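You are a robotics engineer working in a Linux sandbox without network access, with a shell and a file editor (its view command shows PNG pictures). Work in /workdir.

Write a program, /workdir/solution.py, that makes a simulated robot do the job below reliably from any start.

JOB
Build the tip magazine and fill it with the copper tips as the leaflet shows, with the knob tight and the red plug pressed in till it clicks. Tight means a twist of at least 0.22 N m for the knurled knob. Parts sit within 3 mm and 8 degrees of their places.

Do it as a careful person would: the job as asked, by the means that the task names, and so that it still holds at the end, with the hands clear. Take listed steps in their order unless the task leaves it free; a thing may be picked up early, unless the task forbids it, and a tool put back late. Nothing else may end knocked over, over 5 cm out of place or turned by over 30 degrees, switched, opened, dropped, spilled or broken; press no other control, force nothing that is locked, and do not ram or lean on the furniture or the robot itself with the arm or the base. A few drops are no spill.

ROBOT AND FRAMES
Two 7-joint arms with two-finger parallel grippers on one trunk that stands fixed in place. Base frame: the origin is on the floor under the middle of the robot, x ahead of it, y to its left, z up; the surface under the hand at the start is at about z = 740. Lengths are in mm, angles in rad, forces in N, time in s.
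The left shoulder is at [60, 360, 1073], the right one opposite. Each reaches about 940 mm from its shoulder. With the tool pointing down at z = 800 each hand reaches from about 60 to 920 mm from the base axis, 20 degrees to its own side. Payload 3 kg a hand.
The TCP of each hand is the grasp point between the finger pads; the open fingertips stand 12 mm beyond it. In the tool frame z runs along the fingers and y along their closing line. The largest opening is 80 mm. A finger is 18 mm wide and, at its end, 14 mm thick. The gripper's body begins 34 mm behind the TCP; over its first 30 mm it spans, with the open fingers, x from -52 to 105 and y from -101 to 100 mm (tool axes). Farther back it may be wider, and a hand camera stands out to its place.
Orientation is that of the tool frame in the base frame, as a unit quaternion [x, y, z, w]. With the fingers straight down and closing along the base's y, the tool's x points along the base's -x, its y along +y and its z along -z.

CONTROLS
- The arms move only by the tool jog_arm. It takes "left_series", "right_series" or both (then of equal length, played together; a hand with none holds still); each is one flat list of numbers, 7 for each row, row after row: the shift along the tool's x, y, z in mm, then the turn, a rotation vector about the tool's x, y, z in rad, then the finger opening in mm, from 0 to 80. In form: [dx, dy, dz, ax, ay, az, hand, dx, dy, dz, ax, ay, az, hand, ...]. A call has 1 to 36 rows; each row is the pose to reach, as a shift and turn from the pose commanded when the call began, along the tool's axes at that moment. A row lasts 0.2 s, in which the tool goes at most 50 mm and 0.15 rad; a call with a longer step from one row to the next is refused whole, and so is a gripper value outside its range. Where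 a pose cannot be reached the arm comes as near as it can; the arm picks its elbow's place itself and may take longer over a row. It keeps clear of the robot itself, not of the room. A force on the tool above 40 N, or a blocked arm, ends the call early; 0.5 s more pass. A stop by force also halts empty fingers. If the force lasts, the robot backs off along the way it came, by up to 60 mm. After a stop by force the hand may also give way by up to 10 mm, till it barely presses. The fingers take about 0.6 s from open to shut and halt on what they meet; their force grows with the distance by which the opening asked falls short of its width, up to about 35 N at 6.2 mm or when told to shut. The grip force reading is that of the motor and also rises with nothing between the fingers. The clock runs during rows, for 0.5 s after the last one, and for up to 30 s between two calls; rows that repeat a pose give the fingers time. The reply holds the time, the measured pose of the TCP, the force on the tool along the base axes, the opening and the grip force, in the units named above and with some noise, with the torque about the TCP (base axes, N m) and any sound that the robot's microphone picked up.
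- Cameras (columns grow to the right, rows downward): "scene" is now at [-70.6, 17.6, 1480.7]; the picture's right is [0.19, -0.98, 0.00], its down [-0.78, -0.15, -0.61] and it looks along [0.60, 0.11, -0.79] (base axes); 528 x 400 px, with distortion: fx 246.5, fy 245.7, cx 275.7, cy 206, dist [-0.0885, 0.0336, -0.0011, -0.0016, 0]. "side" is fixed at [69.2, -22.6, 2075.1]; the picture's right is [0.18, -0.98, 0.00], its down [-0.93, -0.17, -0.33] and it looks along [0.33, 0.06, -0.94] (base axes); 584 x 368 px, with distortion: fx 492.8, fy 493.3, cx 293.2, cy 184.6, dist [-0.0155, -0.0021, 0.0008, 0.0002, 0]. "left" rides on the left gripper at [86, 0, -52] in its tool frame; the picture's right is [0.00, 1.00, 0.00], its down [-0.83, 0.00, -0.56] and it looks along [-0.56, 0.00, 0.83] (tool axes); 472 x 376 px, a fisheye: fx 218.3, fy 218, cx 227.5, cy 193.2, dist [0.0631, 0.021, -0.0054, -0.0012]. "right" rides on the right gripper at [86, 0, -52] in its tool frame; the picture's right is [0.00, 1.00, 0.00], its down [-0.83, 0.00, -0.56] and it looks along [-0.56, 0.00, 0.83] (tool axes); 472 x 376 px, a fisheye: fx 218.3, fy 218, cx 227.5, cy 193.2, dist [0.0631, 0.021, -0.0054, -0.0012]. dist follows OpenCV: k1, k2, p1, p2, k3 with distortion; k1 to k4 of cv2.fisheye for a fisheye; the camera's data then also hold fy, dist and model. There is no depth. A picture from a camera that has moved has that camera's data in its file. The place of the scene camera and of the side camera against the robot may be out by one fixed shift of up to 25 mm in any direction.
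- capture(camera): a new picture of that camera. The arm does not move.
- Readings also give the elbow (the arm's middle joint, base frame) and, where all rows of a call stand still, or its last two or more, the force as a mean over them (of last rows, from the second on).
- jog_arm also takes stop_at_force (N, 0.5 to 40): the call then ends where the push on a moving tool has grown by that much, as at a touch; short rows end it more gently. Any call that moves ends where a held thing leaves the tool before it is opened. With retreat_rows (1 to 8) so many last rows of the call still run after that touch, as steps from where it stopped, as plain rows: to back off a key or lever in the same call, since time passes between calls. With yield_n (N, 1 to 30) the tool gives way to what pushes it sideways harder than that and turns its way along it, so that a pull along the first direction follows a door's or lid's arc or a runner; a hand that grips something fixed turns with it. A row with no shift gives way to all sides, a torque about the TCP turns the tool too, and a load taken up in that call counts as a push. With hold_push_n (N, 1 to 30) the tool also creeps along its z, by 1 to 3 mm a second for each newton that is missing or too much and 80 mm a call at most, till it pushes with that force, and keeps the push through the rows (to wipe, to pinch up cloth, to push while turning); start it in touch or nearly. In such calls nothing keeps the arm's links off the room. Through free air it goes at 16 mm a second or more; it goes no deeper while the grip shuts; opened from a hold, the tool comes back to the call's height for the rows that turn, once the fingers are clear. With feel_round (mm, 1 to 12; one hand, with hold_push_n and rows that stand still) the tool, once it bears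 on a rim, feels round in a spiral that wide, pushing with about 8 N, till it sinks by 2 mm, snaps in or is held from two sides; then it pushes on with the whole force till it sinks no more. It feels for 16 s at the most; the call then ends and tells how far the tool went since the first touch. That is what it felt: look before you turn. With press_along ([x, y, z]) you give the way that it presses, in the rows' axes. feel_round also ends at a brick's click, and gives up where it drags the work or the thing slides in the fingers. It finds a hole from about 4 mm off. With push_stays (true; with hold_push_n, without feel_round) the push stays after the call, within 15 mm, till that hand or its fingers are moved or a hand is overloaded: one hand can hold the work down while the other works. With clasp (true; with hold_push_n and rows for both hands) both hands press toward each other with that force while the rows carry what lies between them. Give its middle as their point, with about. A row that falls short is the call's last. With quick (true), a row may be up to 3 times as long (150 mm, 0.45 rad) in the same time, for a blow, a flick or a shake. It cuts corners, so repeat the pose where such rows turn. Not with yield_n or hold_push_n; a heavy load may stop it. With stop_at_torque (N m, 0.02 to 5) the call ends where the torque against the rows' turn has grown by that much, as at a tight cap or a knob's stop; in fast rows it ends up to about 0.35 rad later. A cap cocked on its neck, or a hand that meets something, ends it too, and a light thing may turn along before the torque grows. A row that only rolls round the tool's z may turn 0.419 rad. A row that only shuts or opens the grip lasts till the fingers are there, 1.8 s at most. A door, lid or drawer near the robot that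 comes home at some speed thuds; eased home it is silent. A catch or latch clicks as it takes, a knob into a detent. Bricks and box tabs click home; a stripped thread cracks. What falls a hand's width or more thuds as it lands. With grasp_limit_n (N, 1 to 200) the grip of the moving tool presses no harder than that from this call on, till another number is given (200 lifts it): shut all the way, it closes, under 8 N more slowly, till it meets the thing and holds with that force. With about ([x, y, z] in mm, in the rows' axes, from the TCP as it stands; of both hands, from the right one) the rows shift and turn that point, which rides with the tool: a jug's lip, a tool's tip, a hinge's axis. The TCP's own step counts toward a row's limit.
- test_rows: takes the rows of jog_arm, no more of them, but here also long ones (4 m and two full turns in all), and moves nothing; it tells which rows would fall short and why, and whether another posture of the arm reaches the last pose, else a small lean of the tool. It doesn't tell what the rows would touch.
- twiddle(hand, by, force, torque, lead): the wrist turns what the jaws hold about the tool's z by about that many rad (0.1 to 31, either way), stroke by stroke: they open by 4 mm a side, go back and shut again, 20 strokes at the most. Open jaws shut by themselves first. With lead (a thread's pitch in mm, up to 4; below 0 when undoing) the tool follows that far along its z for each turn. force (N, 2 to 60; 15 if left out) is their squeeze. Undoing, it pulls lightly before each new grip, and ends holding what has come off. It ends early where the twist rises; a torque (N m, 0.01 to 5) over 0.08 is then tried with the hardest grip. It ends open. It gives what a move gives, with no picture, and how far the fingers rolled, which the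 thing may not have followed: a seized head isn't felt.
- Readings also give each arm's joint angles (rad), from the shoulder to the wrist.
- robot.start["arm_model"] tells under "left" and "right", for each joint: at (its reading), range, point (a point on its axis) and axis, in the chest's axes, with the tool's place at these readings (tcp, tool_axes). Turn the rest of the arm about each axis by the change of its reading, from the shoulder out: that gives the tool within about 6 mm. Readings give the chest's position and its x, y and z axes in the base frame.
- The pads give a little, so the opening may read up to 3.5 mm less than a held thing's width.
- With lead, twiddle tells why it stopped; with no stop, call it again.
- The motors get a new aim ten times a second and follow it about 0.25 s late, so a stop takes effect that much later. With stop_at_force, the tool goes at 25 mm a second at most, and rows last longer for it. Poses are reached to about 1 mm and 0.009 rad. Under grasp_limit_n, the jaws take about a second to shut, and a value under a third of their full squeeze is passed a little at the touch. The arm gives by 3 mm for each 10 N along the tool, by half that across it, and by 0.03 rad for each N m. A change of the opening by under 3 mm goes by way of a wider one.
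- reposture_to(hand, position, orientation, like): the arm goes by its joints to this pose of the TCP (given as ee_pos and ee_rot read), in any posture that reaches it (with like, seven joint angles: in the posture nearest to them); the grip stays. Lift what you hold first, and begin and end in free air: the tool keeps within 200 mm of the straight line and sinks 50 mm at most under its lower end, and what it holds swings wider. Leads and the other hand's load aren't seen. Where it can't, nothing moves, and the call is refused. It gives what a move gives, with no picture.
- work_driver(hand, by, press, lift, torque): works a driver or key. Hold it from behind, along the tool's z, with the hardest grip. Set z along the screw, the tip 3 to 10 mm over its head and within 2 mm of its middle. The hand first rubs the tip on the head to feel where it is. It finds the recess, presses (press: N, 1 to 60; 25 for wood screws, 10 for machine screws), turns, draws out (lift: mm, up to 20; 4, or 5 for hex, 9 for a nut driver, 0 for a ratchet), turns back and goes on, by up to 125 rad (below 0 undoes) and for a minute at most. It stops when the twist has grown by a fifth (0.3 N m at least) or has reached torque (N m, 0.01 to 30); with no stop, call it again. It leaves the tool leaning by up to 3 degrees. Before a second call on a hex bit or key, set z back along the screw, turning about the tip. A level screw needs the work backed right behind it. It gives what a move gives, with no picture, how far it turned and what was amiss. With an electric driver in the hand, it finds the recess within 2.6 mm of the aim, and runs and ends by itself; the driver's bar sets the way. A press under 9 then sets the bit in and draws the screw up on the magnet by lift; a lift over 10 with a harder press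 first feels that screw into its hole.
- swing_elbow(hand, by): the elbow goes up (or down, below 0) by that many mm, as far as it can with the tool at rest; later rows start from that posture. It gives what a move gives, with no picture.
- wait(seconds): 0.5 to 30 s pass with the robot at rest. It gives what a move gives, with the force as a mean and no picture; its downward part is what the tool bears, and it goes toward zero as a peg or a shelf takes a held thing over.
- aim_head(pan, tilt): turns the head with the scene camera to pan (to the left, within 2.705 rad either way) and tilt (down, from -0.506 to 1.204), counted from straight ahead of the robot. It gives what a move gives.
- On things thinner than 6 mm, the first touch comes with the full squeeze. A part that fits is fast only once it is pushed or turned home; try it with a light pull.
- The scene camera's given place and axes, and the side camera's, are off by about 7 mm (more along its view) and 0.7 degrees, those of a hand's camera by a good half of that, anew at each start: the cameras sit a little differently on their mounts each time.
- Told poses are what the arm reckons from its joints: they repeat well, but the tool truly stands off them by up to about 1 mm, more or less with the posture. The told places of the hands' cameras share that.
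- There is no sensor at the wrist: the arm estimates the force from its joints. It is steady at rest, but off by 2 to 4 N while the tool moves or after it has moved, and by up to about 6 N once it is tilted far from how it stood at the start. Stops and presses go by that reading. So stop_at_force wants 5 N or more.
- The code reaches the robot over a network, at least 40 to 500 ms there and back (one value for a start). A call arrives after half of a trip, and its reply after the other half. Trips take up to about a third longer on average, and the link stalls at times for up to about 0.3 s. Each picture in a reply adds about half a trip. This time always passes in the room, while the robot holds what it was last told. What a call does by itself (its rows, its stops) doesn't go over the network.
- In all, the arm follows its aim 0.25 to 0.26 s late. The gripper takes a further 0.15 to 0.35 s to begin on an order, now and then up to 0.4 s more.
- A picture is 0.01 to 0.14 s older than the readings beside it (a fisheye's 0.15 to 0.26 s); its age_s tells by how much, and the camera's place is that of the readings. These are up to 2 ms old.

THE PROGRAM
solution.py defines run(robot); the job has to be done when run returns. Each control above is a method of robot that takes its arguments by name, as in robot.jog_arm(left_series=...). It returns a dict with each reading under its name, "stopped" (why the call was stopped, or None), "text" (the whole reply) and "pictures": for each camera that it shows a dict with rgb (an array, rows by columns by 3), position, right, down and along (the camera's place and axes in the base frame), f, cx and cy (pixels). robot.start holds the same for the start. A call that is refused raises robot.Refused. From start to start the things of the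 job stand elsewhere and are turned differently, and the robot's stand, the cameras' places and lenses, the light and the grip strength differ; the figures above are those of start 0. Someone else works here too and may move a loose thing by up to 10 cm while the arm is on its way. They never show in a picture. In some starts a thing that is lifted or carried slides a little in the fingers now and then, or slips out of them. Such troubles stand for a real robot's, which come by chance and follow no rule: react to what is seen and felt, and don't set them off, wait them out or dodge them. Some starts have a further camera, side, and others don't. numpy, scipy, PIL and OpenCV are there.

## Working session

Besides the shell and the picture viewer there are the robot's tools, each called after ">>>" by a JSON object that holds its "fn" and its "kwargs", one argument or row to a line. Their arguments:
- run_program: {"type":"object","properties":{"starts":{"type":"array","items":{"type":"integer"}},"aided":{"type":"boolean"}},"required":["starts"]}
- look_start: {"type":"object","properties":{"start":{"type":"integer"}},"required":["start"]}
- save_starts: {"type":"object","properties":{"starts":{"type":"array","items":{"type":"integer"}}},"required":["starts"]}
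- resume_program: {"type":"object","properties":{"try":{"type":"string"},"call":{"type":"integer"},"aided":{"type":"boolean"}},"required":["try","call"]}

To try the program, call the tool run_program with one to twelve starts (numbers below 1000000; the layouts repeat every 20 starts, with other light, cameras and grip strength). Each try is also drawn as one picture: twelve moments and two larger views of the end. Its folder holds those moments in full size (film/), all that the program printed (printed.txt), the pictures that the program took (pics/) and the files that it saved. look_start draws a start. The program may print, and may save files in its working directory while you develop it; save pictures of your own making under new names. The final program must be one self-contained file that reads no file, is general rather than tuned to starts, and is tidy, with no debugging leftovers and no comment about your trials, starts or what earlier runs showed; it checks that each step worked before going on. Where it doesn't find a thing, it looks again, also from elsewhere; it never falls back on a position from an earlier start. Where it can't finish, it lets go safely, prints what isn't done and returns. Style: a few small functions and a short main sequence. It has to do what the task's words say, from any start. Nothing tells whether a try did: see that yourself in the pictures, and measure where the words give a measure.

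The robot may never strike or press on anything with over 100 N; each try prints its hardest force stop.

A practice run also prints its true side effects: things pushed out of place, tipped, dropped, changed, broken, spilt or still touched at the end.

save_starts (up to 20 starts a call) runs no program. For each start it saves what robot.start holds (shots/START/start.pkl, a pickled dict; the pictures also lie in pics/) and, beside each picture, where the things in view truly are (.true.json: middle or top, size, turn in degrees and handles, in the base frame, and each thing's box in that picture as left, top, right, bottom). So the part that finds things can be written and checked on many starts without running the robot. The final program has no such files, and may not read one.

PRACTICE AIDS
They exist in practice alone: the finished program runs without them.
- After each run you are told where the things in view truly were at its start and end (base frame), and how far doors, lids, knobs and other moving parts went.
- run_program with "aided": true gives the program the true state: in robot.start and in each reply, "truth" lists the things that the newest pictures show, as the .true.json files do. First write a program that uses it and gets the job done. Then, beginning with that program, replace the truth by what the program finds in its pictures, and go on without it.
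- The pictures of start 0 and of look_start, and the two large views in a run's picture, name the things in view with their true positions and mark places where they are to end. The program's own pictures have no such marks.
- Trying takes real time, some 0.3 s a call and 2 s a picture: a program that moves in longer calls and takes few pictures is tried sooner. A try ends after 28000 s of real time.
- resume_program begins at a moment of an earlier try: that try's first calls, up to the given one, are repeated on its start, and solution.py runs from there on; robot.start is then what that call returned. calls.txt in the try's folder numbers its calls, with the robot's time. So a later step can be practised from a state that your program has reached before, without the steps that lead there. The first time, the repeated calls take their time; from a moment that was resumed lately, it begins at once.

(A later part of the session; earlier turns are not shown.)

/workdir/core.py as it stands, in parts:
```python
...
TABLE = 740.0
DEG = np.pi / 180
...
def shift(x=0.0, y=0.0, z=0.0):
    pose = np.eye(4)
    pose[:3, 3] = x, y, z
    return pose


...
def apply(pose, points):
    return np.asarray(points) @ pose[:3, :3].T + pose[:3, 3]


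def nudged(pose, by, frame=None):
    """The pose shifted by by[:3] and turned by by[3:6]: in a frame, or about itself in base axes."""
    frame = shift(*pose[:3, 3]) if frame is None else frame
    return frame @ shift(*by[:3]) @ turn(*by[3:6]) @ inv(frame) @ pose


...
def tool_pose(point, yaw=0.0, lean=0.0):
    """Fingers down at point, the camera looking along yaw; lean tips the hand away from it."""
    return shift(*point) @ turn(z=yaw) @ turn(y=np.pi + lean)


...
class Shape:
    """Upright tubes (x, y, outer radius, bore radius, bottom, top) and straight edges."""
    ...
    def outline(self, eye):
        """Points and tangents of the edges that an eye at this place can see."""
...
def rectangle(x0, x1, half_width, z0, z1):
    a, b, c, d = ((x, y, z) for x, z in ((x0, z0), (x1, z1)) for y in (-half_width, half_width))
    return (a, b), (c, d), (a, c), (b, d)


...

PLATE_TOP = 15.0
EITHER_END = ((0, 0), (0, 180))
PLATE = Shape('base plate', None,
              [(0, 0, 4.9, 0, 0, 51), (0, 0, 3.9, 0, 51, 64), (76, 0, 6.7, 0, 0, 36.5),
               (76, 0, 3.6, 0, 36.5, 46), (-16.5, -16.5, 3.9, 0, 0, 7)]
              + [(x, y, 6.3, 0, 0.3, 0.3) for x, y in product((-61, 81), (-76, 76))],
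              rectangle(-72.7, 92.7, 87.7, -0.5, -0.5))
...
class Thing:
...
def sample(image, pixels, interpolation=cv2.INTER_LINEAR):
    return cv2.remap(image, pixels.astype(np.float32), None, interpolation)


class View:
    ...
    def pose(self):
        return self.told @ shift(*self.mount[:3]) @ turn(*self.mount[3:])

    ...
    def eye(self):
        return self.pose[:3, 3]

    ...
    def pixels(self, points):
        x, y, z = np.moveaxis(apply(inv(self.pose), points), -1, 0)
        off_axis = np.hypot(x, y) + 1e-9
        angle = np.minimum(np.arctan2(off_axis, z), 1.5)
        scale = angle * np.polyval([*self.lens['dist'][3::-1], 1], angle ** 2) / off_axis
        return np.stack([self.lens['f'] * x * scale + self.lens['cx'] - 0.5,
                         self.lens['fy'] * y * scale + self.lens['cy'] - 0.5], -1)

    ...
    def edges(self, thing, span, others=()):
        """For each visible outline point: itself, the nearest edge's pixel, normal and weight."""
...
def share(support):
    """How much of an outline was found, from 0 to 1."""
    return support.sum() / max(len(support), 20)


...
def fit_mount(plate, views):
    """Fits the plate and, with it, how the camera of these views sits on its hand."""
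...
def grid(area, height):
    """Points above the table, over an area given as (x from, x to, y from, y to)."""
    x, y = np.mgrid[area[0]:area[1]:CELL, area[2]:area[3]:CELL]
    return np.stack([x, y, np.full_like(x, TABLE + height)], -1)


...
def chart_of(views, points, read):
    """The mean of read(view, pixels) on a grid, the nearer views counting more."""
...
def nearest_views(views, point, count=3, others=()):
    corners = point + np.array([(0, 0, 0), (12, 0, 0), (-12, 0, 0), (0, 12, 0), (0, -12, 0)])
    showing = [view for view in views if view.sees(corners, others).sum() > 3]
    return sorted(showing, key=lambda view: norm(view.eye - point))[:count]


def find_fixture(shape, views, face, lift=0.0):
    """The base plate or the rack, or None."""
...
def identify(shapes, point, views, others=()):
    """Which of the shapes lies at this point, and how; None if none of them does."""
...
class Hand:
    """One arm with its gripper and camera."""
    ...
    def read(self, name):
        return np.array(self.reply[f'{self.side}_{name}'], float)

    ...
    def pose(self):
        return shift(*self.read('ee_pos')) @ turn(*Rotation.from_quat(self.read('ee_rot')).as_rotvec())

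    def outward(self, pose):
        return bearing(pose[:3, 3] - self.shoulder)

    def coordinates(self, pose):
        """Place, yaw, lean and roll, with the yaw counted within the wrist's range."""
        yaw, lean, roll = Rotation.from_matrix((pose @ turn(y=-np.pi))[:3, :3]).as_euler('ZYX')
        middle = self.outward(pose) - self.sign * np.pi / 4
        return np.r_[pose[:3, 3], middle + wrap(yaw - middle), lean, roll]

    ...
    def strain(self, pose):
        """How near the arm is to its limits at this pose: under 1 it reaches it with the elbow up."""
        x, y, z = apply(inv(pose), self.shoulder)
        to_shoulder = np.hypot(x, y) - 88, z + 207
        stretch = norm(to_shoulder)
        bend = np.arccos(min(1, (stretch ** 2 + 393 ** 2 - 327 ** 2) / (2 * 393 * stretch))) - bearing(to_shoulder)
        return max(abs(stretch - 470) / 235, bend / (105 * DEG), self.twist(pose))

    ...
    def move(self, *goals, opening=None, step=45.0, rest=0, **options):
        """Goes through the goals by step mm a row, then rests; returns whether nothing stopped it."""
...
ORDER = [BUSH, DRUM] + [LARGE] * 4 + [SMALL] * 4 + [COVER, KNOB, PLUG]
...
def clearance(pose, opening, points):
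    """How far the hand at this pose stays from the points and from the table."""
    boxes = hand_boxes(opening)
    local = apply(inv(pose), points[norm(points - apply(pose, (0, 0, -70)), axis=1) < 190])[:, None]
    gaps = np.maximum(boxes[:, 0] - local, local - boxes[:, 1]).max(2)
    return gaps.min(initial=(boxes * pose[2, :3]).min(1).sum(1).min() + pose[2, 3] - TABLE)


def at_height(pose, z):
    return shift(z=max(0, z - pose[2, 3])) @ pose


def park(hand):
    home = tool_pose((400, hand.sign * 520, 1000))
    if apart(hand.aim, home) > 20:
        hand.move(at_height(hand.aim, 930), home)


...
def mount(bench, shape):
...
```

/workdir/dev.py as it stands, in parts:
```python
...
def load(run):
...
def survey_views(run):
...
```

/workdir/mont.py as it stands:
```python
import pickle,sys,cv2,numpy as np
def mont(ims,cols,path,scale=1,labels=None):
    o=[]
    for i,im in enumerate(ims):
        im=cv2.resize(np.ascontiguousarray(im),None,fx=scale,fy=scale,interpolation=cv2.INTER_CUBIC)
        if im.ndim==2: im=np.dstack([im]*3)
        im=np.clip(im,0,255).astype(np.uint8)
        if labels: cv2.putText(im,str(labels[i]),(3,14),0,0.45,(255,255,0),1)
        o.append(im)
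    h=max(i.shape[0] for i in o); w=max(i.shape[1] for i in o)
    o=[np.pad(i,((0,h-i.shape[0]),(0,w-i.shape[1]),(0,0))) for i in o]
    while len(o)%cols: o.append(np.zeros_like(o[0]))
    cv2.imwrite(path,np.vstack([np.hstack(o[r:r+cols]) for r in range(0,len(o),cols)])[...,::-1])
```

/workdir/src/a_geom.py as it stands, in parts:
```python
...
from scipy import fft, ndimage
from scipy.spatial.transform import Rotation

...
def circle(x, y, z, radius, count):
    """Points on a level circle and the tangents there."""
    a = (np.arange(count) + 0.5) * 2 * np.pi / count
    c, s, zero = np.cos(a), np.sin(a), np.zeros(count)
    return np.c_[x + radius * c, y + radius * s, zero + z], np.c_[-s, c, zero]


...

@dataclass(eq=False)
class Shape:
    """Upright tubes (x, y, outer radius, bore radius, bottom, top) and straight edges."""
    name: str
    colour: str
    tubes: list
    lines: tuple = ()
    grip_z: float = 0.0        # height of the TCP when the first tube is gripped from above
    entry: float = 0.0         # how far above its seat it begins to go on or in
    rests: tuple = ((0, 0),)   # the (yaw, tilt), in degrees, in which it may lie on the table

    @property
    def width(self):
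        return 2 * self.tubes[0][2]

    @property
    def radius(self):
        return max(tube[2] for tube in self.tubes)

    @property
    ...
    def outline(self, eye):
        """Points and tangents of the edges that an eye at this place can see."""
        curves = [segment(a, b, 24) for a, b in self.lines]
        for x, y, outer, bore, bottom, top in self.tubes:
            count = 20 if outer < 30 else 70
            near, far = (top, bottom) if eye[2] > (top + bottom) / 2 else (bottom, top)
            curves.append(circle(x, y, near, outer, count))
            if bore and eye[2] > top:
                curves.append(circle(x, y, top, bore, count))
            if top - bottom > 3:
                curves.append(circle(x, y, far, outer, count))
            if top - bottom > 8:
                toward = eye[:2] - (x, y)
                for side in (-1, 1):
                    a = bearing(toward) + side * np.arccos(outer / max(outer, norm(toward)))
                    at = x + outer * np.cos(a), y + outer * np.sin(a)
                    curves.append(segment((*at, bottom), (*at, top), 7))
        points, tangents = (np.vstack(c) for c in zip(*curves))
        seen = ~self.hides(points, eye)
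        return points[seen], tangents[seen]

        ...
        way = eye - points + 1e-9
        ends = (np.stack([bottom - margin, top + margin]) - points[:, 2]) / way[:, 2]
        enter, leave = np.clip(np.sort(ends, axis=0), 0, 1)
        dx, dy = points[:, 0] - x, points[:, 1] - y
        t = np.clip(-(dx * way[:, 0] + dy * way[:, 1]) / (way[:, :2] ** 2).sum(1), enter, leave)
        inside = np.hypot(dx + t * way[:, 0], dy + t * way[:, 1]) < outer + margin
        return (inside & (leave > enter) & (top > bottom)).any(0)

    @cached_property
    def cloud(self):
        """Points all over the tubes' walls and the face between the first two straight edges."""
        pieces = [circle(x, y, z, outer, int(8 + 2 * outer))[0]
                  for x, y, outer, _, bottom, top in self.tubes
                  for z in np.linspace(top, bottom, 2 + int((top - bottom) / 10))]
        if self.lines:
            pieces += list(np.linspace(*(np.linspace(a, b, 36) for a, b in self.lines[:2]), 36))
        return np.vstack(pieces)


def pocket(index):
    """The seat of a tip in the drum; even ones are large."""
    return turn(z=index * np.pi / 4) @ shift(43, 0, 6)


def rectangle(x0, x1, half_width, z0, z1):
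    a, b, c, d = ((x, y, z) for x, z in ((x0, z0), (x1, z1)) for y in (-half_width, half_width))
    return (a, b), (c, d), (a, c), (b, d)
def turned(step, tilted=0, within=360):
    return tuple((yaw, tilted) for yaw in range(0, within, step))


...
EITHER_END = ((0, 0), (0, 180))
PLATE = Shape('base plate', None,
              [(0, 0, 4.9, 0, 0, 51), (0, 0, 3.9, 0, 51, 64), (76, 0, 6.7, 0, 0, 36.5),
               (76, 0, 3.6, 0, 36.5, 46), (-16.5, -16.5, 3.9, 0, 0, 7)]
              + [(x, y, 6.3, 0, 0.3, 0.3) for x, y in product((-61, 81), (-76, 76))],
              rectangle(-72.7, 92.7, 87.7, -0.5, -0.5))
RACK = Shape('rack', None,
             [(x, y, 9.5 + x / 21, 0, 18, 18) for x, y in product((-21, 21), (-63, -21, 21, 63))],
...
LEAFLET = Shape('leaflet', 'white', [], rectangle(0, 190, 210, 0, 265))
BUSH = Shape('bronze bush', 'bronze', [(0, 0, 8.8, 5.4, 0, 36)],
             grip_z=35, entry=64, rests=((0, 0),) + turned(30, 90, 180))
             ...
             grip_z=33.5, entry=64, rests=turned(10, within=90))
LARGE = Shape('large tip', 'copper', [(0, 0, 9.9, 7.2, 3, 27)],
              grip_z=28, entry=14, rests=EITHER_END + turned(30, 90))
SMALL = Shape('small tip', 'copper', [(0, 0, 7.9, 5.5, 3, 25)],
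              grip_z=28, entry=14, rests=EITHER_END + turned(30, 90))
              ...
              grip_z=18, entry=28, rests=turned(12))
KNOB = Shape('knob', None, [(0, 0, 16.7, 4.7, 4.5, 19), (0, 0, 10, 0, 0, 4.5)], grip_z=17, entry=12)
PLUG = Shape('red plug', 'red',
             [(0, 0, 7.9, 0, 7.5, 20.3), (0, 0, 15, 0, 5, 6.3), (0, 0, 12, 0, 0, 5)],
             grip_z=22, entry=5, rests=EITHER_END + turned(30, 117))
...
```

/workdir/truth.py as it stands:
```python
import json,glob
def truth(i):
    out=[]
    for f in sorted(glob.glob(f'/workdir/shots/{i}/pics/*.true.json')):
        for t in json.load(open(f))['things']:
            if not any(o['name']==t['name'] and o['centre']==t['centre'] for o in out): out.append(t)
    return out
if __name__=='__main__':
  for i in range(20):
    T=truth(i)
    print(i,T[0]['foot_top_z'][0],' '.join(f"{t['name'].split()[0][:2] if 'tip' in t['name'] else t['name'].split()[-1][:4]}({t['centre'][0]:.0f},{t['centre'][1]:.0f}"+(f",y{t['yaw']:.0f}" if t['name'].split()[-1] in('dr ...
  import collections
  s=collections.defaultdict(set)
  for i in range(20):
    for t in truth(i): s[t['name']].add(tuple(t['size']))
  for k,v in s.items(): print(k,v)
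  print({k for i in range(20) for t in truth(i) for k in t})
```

View /workdir/v/a.png

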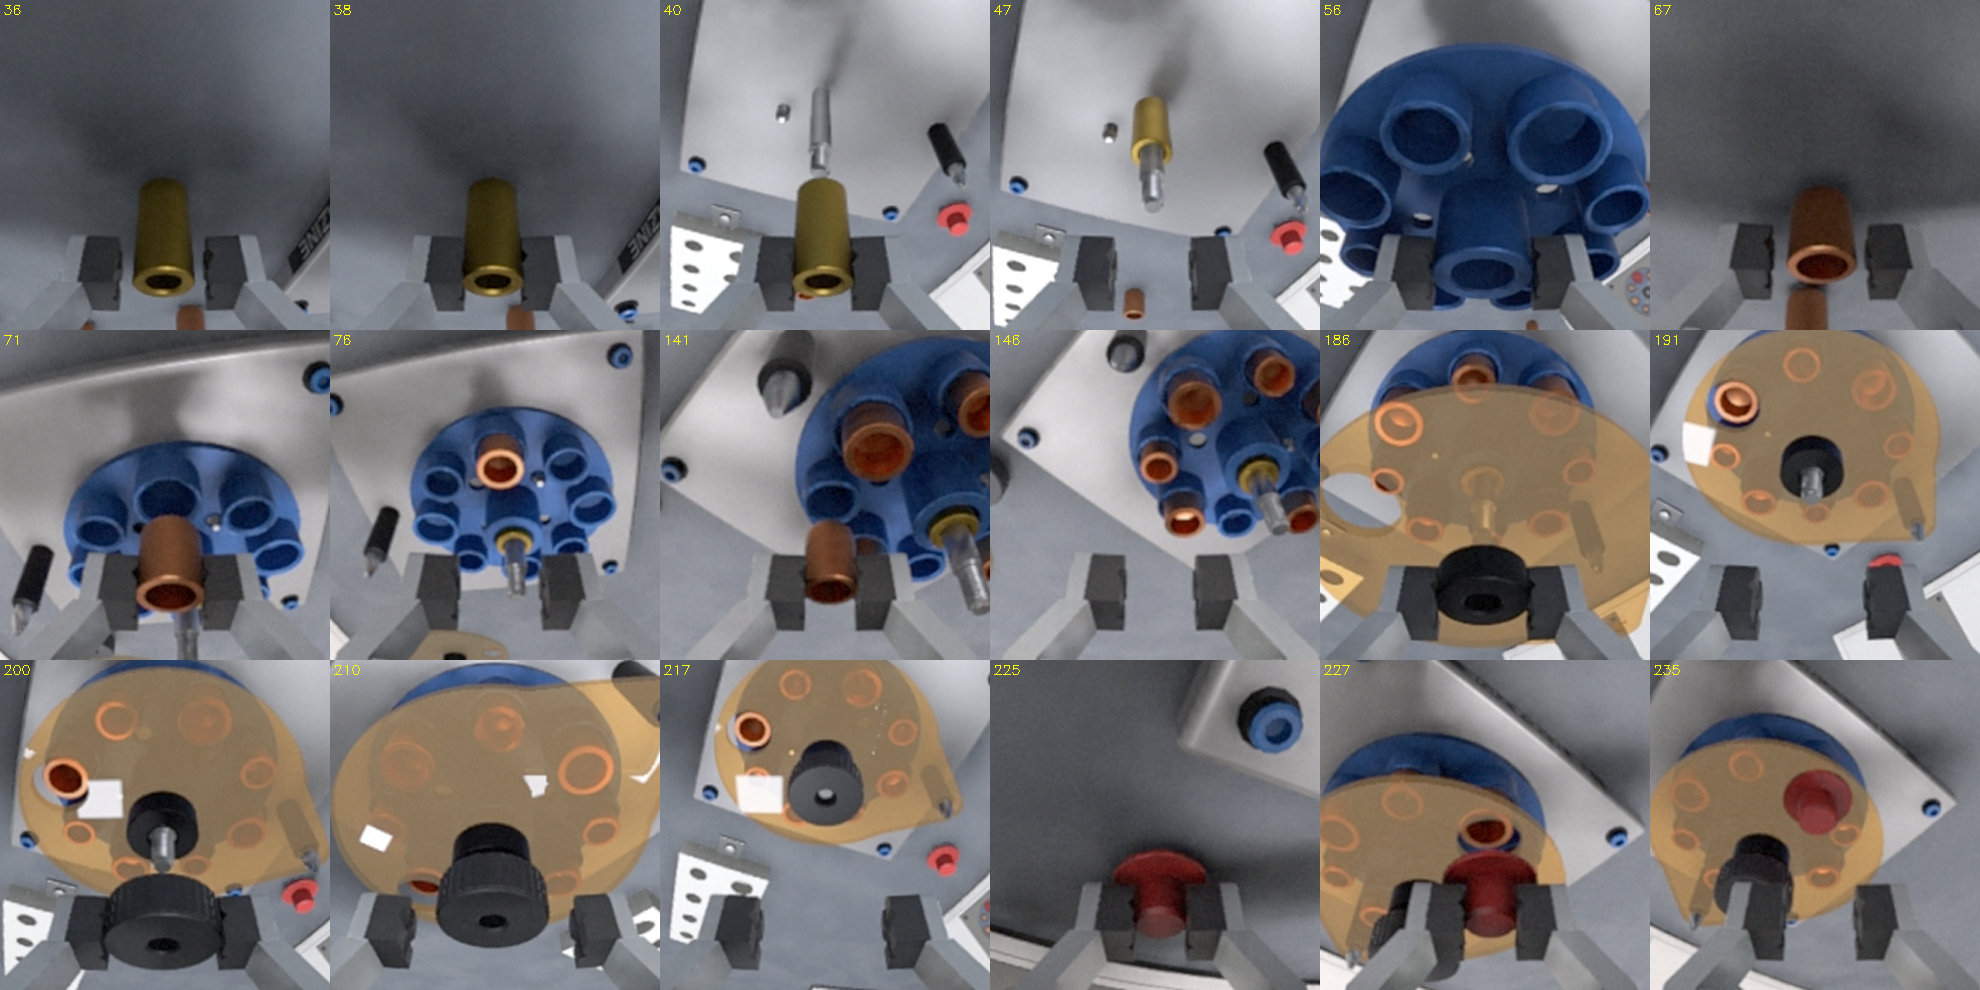

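```bash
cd /workdir; sed -i 's/^PLATE_TOP = 15.0/PLATE_TOP = 14.0/' src/a_geom.py; python3 truth.py | tail -14; cat > t_dims.py <<'E'
from dev import *
from scipy.optimize import least_squares
import dataclasses
sets=[]
for run in sys.argv[1:]:
    V,log,M=load(run)
    plate=find_fixture(PLATE,V[1:2],0,14) or find_fixture(PLATE,V[:1],0,14); plate.pose[2,3]=754
    for vs in (V[3:8],V[9:14]): 
        print(share(fit_mount(plate,vs)),plate.pose[:3,3],vs[0].mount*[1,1,1,1e3,1e3,1e3]); sets.append((Thing(PLATE,plate.pose.copy()),vs))
def mk(d):
    return Shape('p',None,[(0,0,d[0],0,0,d[1]),(0,0,d[2],0,d[1],d[3]),(d[4],0,d[5],0,0,d[6]),(d[4],0,d[7],0,d[6],d[8]),(d[9],d[9],d[10],0,0,d[11])]+[(x,y,d[12],0,d[13],d[13]) for x,y in product((d[14],d[15]),(-d[16],d[16]))],rectangle(d[17],d[18],d[19],d[20],d[20]))
d=np.array([4.9,51,3.9,64,76,6.7,36.5,3.6,46,-16.5,3.9,7,6.3,.3,-61,81,76,-72.7,92.7,87.7,-.5])
for it in range(4):
    for t,vs in sets: t.shape=mk(d)
    ms=[[v.edges(t,2) for v in vs] for t,vs in sets]; st=[(t.pose.copy(),vs[0].mount.copy()) for t,vs in sets]
    def res(x):
        sh=mk(d+x[:21]); out=[x[:21]*.3]
        for k,((t,vs),m,(p0,m0)) in enumerate(zip(sets,ms,st)):
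            y=x[21+9*k:30+9*k]; t.pose=nudged(p0,[y[0],y[1],0,0,0,y[2]]); vs[0].mount[:]=m0
            eyes=[apply(inv(p0),v.eye) for v in vs]; vs[0].mount[:]=m0+y[3:]
            for v,e,(P,at,n,w) in zip(vs,eyes,m):
                key=(k,id(v))
                if key not in idx:
                    A=raw(t.shape,e); idx[key]=np.array([np.argmin(norm(A-p,axis=1)) for p in P])
                out.append(((v.pixels(apply(t.pose,raw(sh,e)[idx[key]]))-at)*n).sum(1)*np.sqrt(w))
        return np.concatenate(out)
    def raw(sh,e):
        h=sh.hides; sh.hides=lambda p,e:np.zeros(len(p),bool); P=sh.outline(e)[0]; del sh.hides; return P
    idx={}
    r=least_squares(res,np.zeros(21+9*len(sets)),loss='cauchy',f_scale=.4,x_scale='jac',max_nfev=6); res(r.x); d=d+r.x[:21]
print(d); print(np.median(abs(r.fun)))
for t,vs in sets: print(t.pose[:3,3],vs[0].mount*[1,1,1,1e3,1e3,1e3])
E
time python3 t_dims.py 007_start0 007_start3
cat > exp5.py <<'E'
def run(robot):
    np.set_printoptions(precision=2,suppress=True,linewidth=170)
    h=Hand(robot,'left'); r=Hand(robot,'right'); park(r)
    p=(590,470); yaw=h.outward(shift(*p))
    for lean in (0,-25,-30,-35,-40,50,55,60,65,70):
        g=tool_pose((*p,TABLE+65),yaw,lean*DEG)
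        ok=h.move(at_height(h.aim,TABLE+70),g,opening=20,rest=1)
        h.move(shift(z=-60)@g,stop_at_force=5,step=2)
        print(lean,ok,round(h.strain(g),2),h.pose[:3,3]-(*p,TABLE),h.coordinates(h.pose)[3:]/DEG,h.read('force'),h.read('ft_torque'),h.read('joint angles'),round(clearance(h.pose,20,np.zeros((0,3))),1))
    h.move(at_height(h.aim,TABLE+100))
E
cat core.py exp5.py wrap.py > solution.py
```

```text
16 740.0 bush(511,328) drum(412,456,y38) la(628,27) sm(389,55) la(746,-97) sm(727,24) la(577,-188,TILT90) sm(423,220) la(408,175) sm(412,-146) cove(648,382,y-30) knob(407,-12) plug(478,-241) leaf(862,207,y-89)
17 740.0 bush(512,-38) drum(548,417,y114) la(429,17) sm(688,187) la(458,74) sm(538,106) la(686,-142) sm(693,-103) la(766,71) sm(717,-322) cove(729,361,y-85) knob(756,-198) plug(526,-121)
18 740.0 bush(559,219) drum(445,237,y1) la(524,-90,TILT90) sm(684,-107) la(572,-394) sm(635,-212) la(471,-65) sm(444,-184) la(689,-275) sm(473,-313) cove(688,274,y1) knob(376,55) plug(554,148) leaf(868,68,y-92)
19 740.0 bush(457,203) drum(517,443,y-30) la(695,-24) sm(399,76) la(558,-44) sm(592,-252) la(437,-182) sm(397,-304) la(518,-299) sm(464,-58) cove(743,340,y-179) knob(448,110) plug(681,-116)
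bronze bush {(18.0, 17.0, 36.0)}
magazine drum {(114.0, 114.0, 32.0)}
large copper tip {(20.0, 20.0, 27.0)}
small copper tip {(16.0, 16.0, 25.0)}
amber magazine cover {(118.0, 143.0, 16.0)}
knurled knob {(34.0, 34.0, 19.0)}
dust plug {(30.0, 30.0, 21.0)}
leaflet {(420.0, 193.0, 265.0)}
clipboard {(228.0, 320.0, 18.0)}
{'size', 'name', 'tilt', 'foot_top_z', 'box', 'yaw', 'centre'}
0.7505634630292581 [576.69  70.81 754.  ] [ 0.35 -2.07  4.33  6.63  3.53  2.4 ]
0.7687865500486017 [577.97  70.88 754.  ] [-1.63  1.02  5.56  0.05 -3.11 -3.42]
0.7118067975147597 [577.04  71.29 754.  ] [-1.22 -0.65 -2.19 -6.58  1.08 -2.  ]
0.7528851279016409 [578.01  70.67 754.  ] [-0.89 -0.42  7.69  0.69  4.05  2.  ]
[  4.78  48.33   4.14  62.14  75.67   6.58  33.6    4.15  43.09 -16.57   3.96   5.19   6.25  -0.16 -60.84  80.69  75.72 -72.73  92.38  87.61  -1.64]
0.23452954377920168
[576.78  70.86 754.  ] [ 0.45 -3.11  5.55  4.95  2.89  3.37]
[578.06  70.87 754.  ] [ -2.57   0.09   6.75  -1.5    3.03 -11.94]
[577.08  71.36 754.  ] [ -2.49  -1.75  -0.95  -8.66   9.35 -14.36]
[578.11  70.68 754.  ] [-1.54 -1.42  8.91 -0.89  8.25 -3.73]
real	0m31.364s
user	0m30.238s
sys	0m0.352s
```

>>> {"fn": "run_program", "kwargs": {
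  "starts": [8],
  "aided": true
}}

```text
start 8: the program ran to its end; ended at 75 s after 22 calls; force stops 0; side effects: none; picture: runs/008_start8/film.png
truly, at the start (base frame, mm): bronze bush middle [764.0, 119.0, 758.0], turned 1.0 degrees; magazine drum middle [470.0, 154.0, 756.0], turned 126.0 degrees; large copper tip middle [516.0, -248.0, 753.0], turned 161.0 degrees; small copper tip middle [647.0, -336.0, 752.0], turned 172.0 degrees; large copper tip middle [498.0, -109.0, 753.0], turned -62.0 degrees; small copper tip middle [495.0, -163.0, 752.0], turned 119.0 degrees; large copper tip middle [676.0, -199.0, 753.0], turned -15.0 degrees; small copper tip middle [731.0, -356.0, 752.0], turned 96.0 degrees; large copper tip middle [680.0, -152.0, 753.0], turned 61.0 degrees; small copper tip middle [443.0, -213.0, 752.0], turned 108.0 degrees; amber magazine cover middle [738.0, 251.0, 748.0], turned 0.0 degrees; knurled knob middle [736.0, -277.0, 749.0], turned 9.0 degrees; dust plug middle [762.0, -15.0, 750.0], turned -74.0 degrees
truly, at the end (base frame, mm): bronze bush middle [764.0, 119.0, 758.0], turned 1.0 degrees; magazine drum middle [470.0, 154.0, 756.0], turned 126.0 degrees; large copper tip middle [516.0, -248.0, 753.0], turned 161.0 degrees; small copper tip middle [647.0, -336.0, 752.0], turned 172.0 degrees; large copper tip middle [498.0, -109.0, 753.0], turned -62.0 degrees; small copper tip middle [495.0, -163.0, 752.0], turned 119.0 degrees; large copper tip middle [676.0, -199.0, 753.0], turned -15.0 degrees; small copper tip middle [731.0, -356.0, 752.0], turned 96.0 degrees; large copper tip middle [680.0, -152.0, 753.0], turned 61.0 degrees; small copper tip middle [443.0, -213.0, 752.0],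 turned 108.0 degrees; amber magazine cover middle [738.0, 251.0, 748.0], turned 0.0 degrees; knurled knob middle [736.0, -277.0, 749.0], turned 9.0 degrees; dust plug middle [762.0, -15.0, 750.0], turned -74.0 degrees; steel parts dish middle [938.0, 480.0, 761.0], turned -90.0 degrees
0 True 0.5 [-0.1  0.1 12.5] [11.71 -0.09 -0.24] [-0.2  0.9 -0.5] [-0.04 -0.1   0.24] [-0.11  0.58 -0.08  2.2   0.14  0.36 -0.1 ] 0.4
-25 True 0.87 [ 0.2 -0.2 15.2] [ 11.6  -24.74   0.16] [-1.7  0.3  0.6] [-0.1  -0.29  0.19] [-0.24  0.63  0.07  2.4   0.15 -0.33 -0.14] 0.5
-30 True 0.95 [-0.1  0.1 15.5] [ 11.59 -30.18   0.2 ] [-1.3  0.3  0.8] [-0.16 -0.23  0.16] [-0.27  0.67  0.09  2.42  0.12 -0.48 -0.13] 0.5
-35 True 1.03 [ 0.8 -0.2 33.3] [ 12.01 -34.87   0.08] [-3.5  1.5  0.7] [ 0.01 -0.39  0.04] [-0.22  0.65  0.02  2.46  0.03 -0.58 -0.03] 13.0
-40 False 1.1 [ 1.9  0.7 65.3] [ 11.7  -36.78  -0.26] [-3.1  1.7  0.9] [ 0.04 -0.17  0.1 ] [-0.2   0.57 -0.02  2.5  -0.03 -0.57  0.02] 41.0
50 True 0.75 [ 0.   0.  14.8] [11.98 49.99 -0.12] [-0.4 -1.1 -1.6] [0.15 0.23 0.13] [-0.24  1.02  0.05  1.33 -0.03  1.66  0.03] 0.2
55 True 0.83 [ 0.1  0.2 17.1] [11.62 54.93 -0.04] [ 0.2  0.  -1.8] [-0.03  0.21 -0.08] [-0.24  1.1   0.04  1.2  -0.04  1.8   0.02] -0.4
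60 True 0.9 [ 0.8  0.2 22.6] [11.65 59.82  0.21] [ 1.8  0.7 -1.1] [-0.05  0.25  0.07] [-0.23  1.19  0.04  1.05 -0.03  1.95  0.02] -0.6
65 True 0.98 [ 0.3  0.  28.3] [11.75 64.96 -0.14] [ 0.5  0.1 -1.5] [0.1  0.05 0.05] [-0.22  1.29  0.04  0.86 -0.02  2.12  0.01] -0.7
70 True 1.04 [-1.7  0.1 33.9] [11.74 70.03 -0.04] [ 0.5 -1.8 -0.6] [-0.08  0.18 -0.02] [-0.21  1.5   0.    0.51  0.    2.36  0.  ] -0.6
```

```bash
cd /workdir; python3 - <<'E'
s=open('src/a_geom.py').read()
a=s.index("PLATE = Shape"); b=s.index("RACK = Shape")
s=s[:a]+'''PLATE = Shape('base plate', None,
              [(0, 0, 4.9, 0, 0, 51), (0, 0, 4, 0, 51, 64.5), (76, 0, 6.7, 0, 0, 36.5),
               (76, 0, 3.8, 0, 36.5, 46), (-16.5, -16.5, 3.9, 0, 0, 7.5)]
              + [(x, y, 6.3, 0, 1.5, 1.5) for x, y in product((-61, 81), (-76, 76))],
              rectangle(-72.7, 92.7, 87.7, 0.4, 0.4))
'''+s[b:]
open('src/a_geom.py','w').write(s)
s=open('dev.py').read()
s+='''
def calibrated(run):
    V,log,M=load(run)
    plate=find_fixture(PLATE,V[1:2],0,14) or find_fixture(PLATE,V[:1],0,14); plate.pose[2,3]=754
    for vs in (V[3:8],V[9:14]): fit_mount(plate,vs)
    return V,log,plate
'''
open('dev.py','w').write(s)
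E
cat > t_dims.py <<'E'
from dev import *
from scipy.optimize import least_squares
SH={s.name:s for s in ORDER}
sets={s:[] for s in SH.values()}
for run in sys.argv[1:]:
    V,log,plate=calibrated(run); C={v.call:v for v in V}
    for l in open(f'runs/{run}/notes.txt'):
        w=l.split()
        if w[1]=='plan': sh=next(s for n,s in SH.items() if n in l)
        if w[1]=='hover': hv=C[int(w[0])]
        if w[1]=='low':
            p=[float(x) for x in l.split('[')[1].split(']')[0].split()]
            vs=[hv,C[int(w[0])]]; t=identify([sh],np.array(p),vs); sets[sh].append((t,vs))
def raw(sh,e):
    sh.hides=lambda p,e:np.zeros(len(p),bool); P=sh.outline(e)[0]; del sh.hides; return P
for shape in (BUSH,LARGE,SMALL,KNOB,PLUG):
    S=sets[shape]; d=np.array(shape.tubes,float)[:,2:].ravel(); N=len(d); d0=d.copy()
    def mk(d):
        d=d.reshape(-1,4).copy(); d[:,1]*=d0.reshape(-1,4)[:,1]>0
        return Shape('p',None,[(0,0,*x) for x in d])
    for it in range(3):
        for t,vs in S: t.shape=mk(d)
        ms=[[v.edges(t,2) for v in vs] for t,vs in S]; st=[t.pose.copy() for t,vs in S]; idx={}
        def res(x):
            sh=mk(d+x[:N]); out=[x[:N]*.3]
            for k,((t,vs),m,p0) in enumerate(zip(S,ms,st)):
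                y=x[N+2*k:N+2+2*k]; t.pose=shift(*y)@p0
                for v,(P,at,n,w) in zip(vs,m):
                    e=apply(inv(p0),v.eye); key=(k,id(v))
                    if key not in idx:
                        A=raw(t.shape,e); idx[key]=np.array([np.argmin(norm(A-p,axis=1)) for p in P])
                    out.append(((v.pixels(apply(t.pose,raw(sh,e)[idx[key]]))-at)*n).sum(1)*np.sqrt(w))
            return np.concatenate(out)
        try: r=least_squares(res,np.zeros(N+2*len(S)),loss='cauchy',f_scale=.5,max_nfev=8)
        except IndexError: break
        res(r.x); d=d+r.x[:N]
    print(shape.name,len(S),d0,'->',d,np.median(abs(r.fun)).round(2))
E
time python3 t_dims.py 007_start0 007_start3
```

```text
bronze bush 2 [ 8.8  5.4  0.  36. ] -> [ 8.87  5.3   0.7  35.83] 0.29
large tip 6 [ 9.9  7.2  3.  27. ] -> [ 9.68  7.17  5.25 27.57] 0.31
small tip 4 [ 7.9  5.5  3.  25. ] -> [ 7.7   5.66  4.95 25.64] 0.31
knob 1 [16.7  4.7  4.5 19.  10.   0.   0.   4.5] -> [17.02  4.21  6.35 19.17 10.58 -0.    0.77  4.5 ] 0.29
red plug 1 [ 7.9  0.   7.5 20.3 15.   0.   5.   6.3 12.   0.   0.   5. ] -> [ 7.87  0.    8.78 20.56 14.96  0.    5.    6.91 12.53 -0.    1.03  5.  ] 0.2
real	0m10.490s
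user	0m10.015s
sys	0m0.374s
```

```bash
cd /workdir; python3 - <<'E'
from dev import *
# bench outline from the overview pictures, relative to the plate
ims=[]
for run in ('005_start1','005_start4'):
    V,log,M=load(run); V=V[:14]
    plate=find_fixture(PLATE,V[:1],0,14); c=plate.pose[:3,3]
    P=grid((c[0]-500,c[0]+600,c[1]-800,c[1]+800),0)
    im=np.stack([chart_of(V,P,lambda v,p:sample(v.image[...,k].copy(),p)) for k in range(3)],-1).astype(np.uint8).copy()
    for x in range(-400,600,100): cv2.putText(im,str(x),(0,(x+500)//2),0,.4,(255,255,0)); im[(x+500)//2,::6]=(255,255,0)
    for y in range(-700,800,100): cv2.putText(im,str(y),((y+800)//2,12),0,.4,(255,255,0)); im[::6,(y+800)//2]=(255,255,0)
    ims.append(im)
mont(ims,2,'v/a.png',1,['',''])
E
```

```text
(no output)
```

View /workdir/v/a.png

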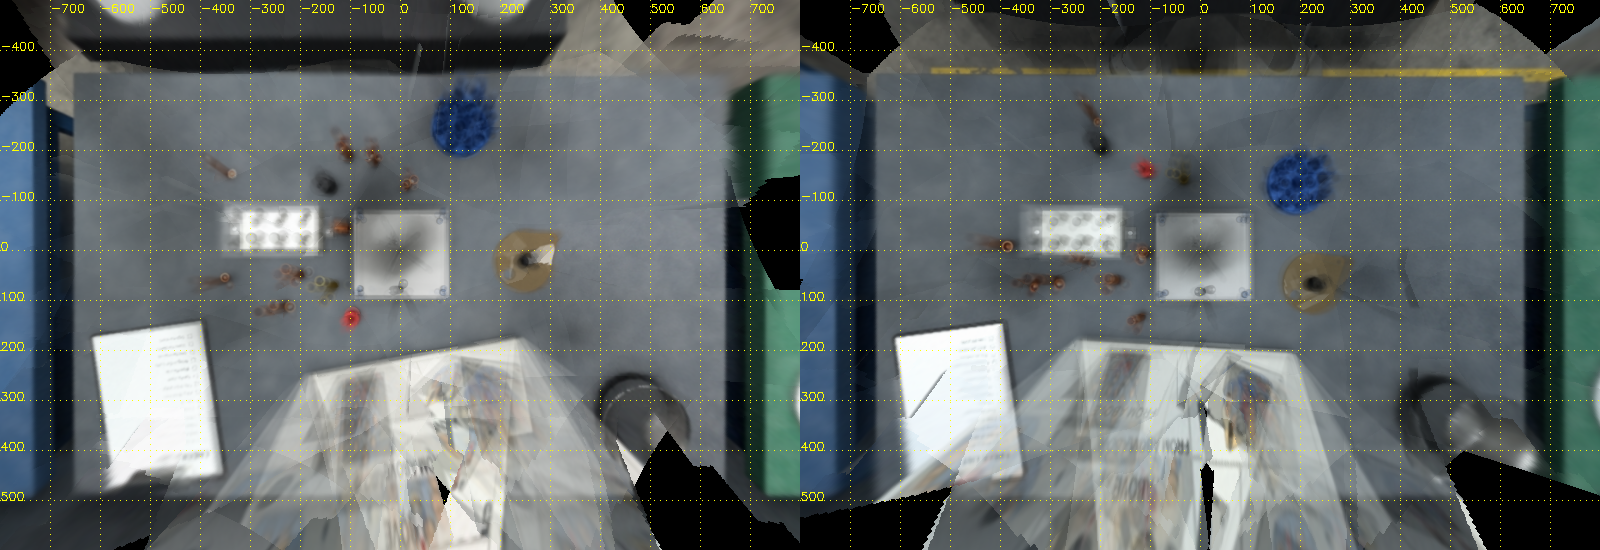

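```bash
cd /workdir; python3 - <<'E'
s=open('src/a_geom.py').read()
s=s.replace("from scipy.spatial.transform import Rotation","from scipy.spatial import KDTree\nfrom scipy.spatial.transform import Rotation")
s=s.replace('''in which it may lie on the table
''','''in which it may lie on the table
    domed: bool = False        # whether the first tube is rounded off below, down to z = 0
''')
s=s.replace('''            near, far = (top, bottom) if eye[2] > (top + bottom) / 2 else (bottom, top)
            curves.append(circle(x, y, near, outer, count))
            if bore and eye[2] > top:
                curves.append(circle(x, y, top, bore, count))
            if top - bottom > 3:
                curves.append(circle(x, y, far, outer, count))
''','''            for z in (top, bottom) if top - bottom > 3 else (top if eye[2] > top else bottom,):
                curves.append(dome(outer, z, eye) if self.domed and z == bottom else circle(x, y, z, outer, count))
            if bore and eye[2] > top:
                curves.append(circle(x, y, top, bore, count))
''')
s=s.replace('''@dataclass(eq=False)
class Shape:''','''def dome(radius, rounding, eye):
    """Points on the outline that a tube's rounded lower end shows to an eye, and the tangents there."""
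    centres, tangents = circle(0, 0, rounding, radius - rounding, 20)
    normals = np.cross(tangents, eye - centres)
    normals *= -np.sign(normals[:, 2:] + 1e-9) / norm(normals, axis=1, keepdims=True)
    tangents = np.cross(normals, eye - centres) / norm(eye)
    outer = (normals * centres)[:, :2].sum(1) > 0
    return (centres + rounding * normals)[outer], tangents[outer]


@dataclass(eq=False)
class Shape:''')
a=s.index("    @cached_property\n    def cloud"); b=s.index("def pocket(")
s=s[:a]+'''    @cached_property
    def pieces(self):
        """Points all over each tube, and over the face between the first two straight edges."""
        pieces = []
        for x, y, outer, _, bottom, top in self.tubes:
            rings = [(z, outer) for z in np.linspace(top, bottom, 2 + int((top - bottom) / 10))]
            rings += [(0.3 * bottom, outer - 0.3 * bottom), (0, outer - bottom)] * self.domed
            pieces.append(np.vstack([circle(x, y, z, r, int(8 + 2 * r))[0] for z, r in rings]))
        if self.lines:
            pieces.append(np.vstack(np.linspace(*(np.linspace(a, b, 36) for a, b in self.lines[:2]), 36)))
        return pieces

    @cached_property
    def cloud(self):
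        return np.vstack(self.pieces)


'''+s[b:]
s=s.replace("[(0, 0, 8.8, 5.4, 0, 36)]","[(0, 0, 8.85, 5.3, 0.5, 36)]")
s=s.replace("[(0, 0, 9.9, 7.2, 3, 27)]","[(0, 0, 9.8, 7.2, 7, 27.3)]").replace("[(0, 0, 7.9, 5.5, 3, 25)]","[(0, 0, 7.8, 5.6, 6, 25.3)]").replace("rests=EITHER_END + turned(30, 90))","rests=EITHER_END + turned(30, 90), domed=True)")
s=s.replace("[(0, 0, 16.7, 4.7, 4.5, 19), (0, 0, 10, 0, 0, 4.5)], grip_z=17, entry=12)","[(0, 0, 17, 4.3, 6, 19), (0, 0, 10.5, 0, 0.5, 6)],\n             grip_z=17, entry=13, rests=EITHER_END + turned(30, 90))")
s=s.replace("[(0, 0, 7.9, 0, 7.5, 20.3), (0, 0, 15, 0, 5, 6.3), (0, 0, 12, 0, 0, 5)]","[(0, 0, 7.9, 0, 8.5, 20.6), (0, 0, 15, 0, 5, 6.8), (0, 0, 12.2, 0, 0.5, 5)]")
open('src/a_geom.py','w').write(s)
E
python3 - <<'E'
from dev import *
V,log,plate=calibrated('007_start0'); C={v.call:v for v in V}
ims=[]
for c in (67,81,123,137):
    im=C[c].lens['rgb'][225:310,190:275]; ims.append((255*(im/255)**.6).astype(np.uint8))
for run,p in (('005_start1',(537,58,750)),('005_start10',(577,-46,750))):
    V,pl,T=survey_views(run)
    for v in nearest_views(V,np.array(p),4):
        u=v.pixels(np.array(p,float)).astype(int); im=v.lens['rgb'][max(0,u[1]-21):u[1]+21,max(0,u[0]-21):u[0]+21]; ims.append(cv2.resize((255*(im/255)**.6).astype(np.uint8),(85,85),interpolation=cv2.INTER_CUBIC))
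mont(ims,6,'v/a.png',3.3,['']*12)
E
```

```text
(no output)
```

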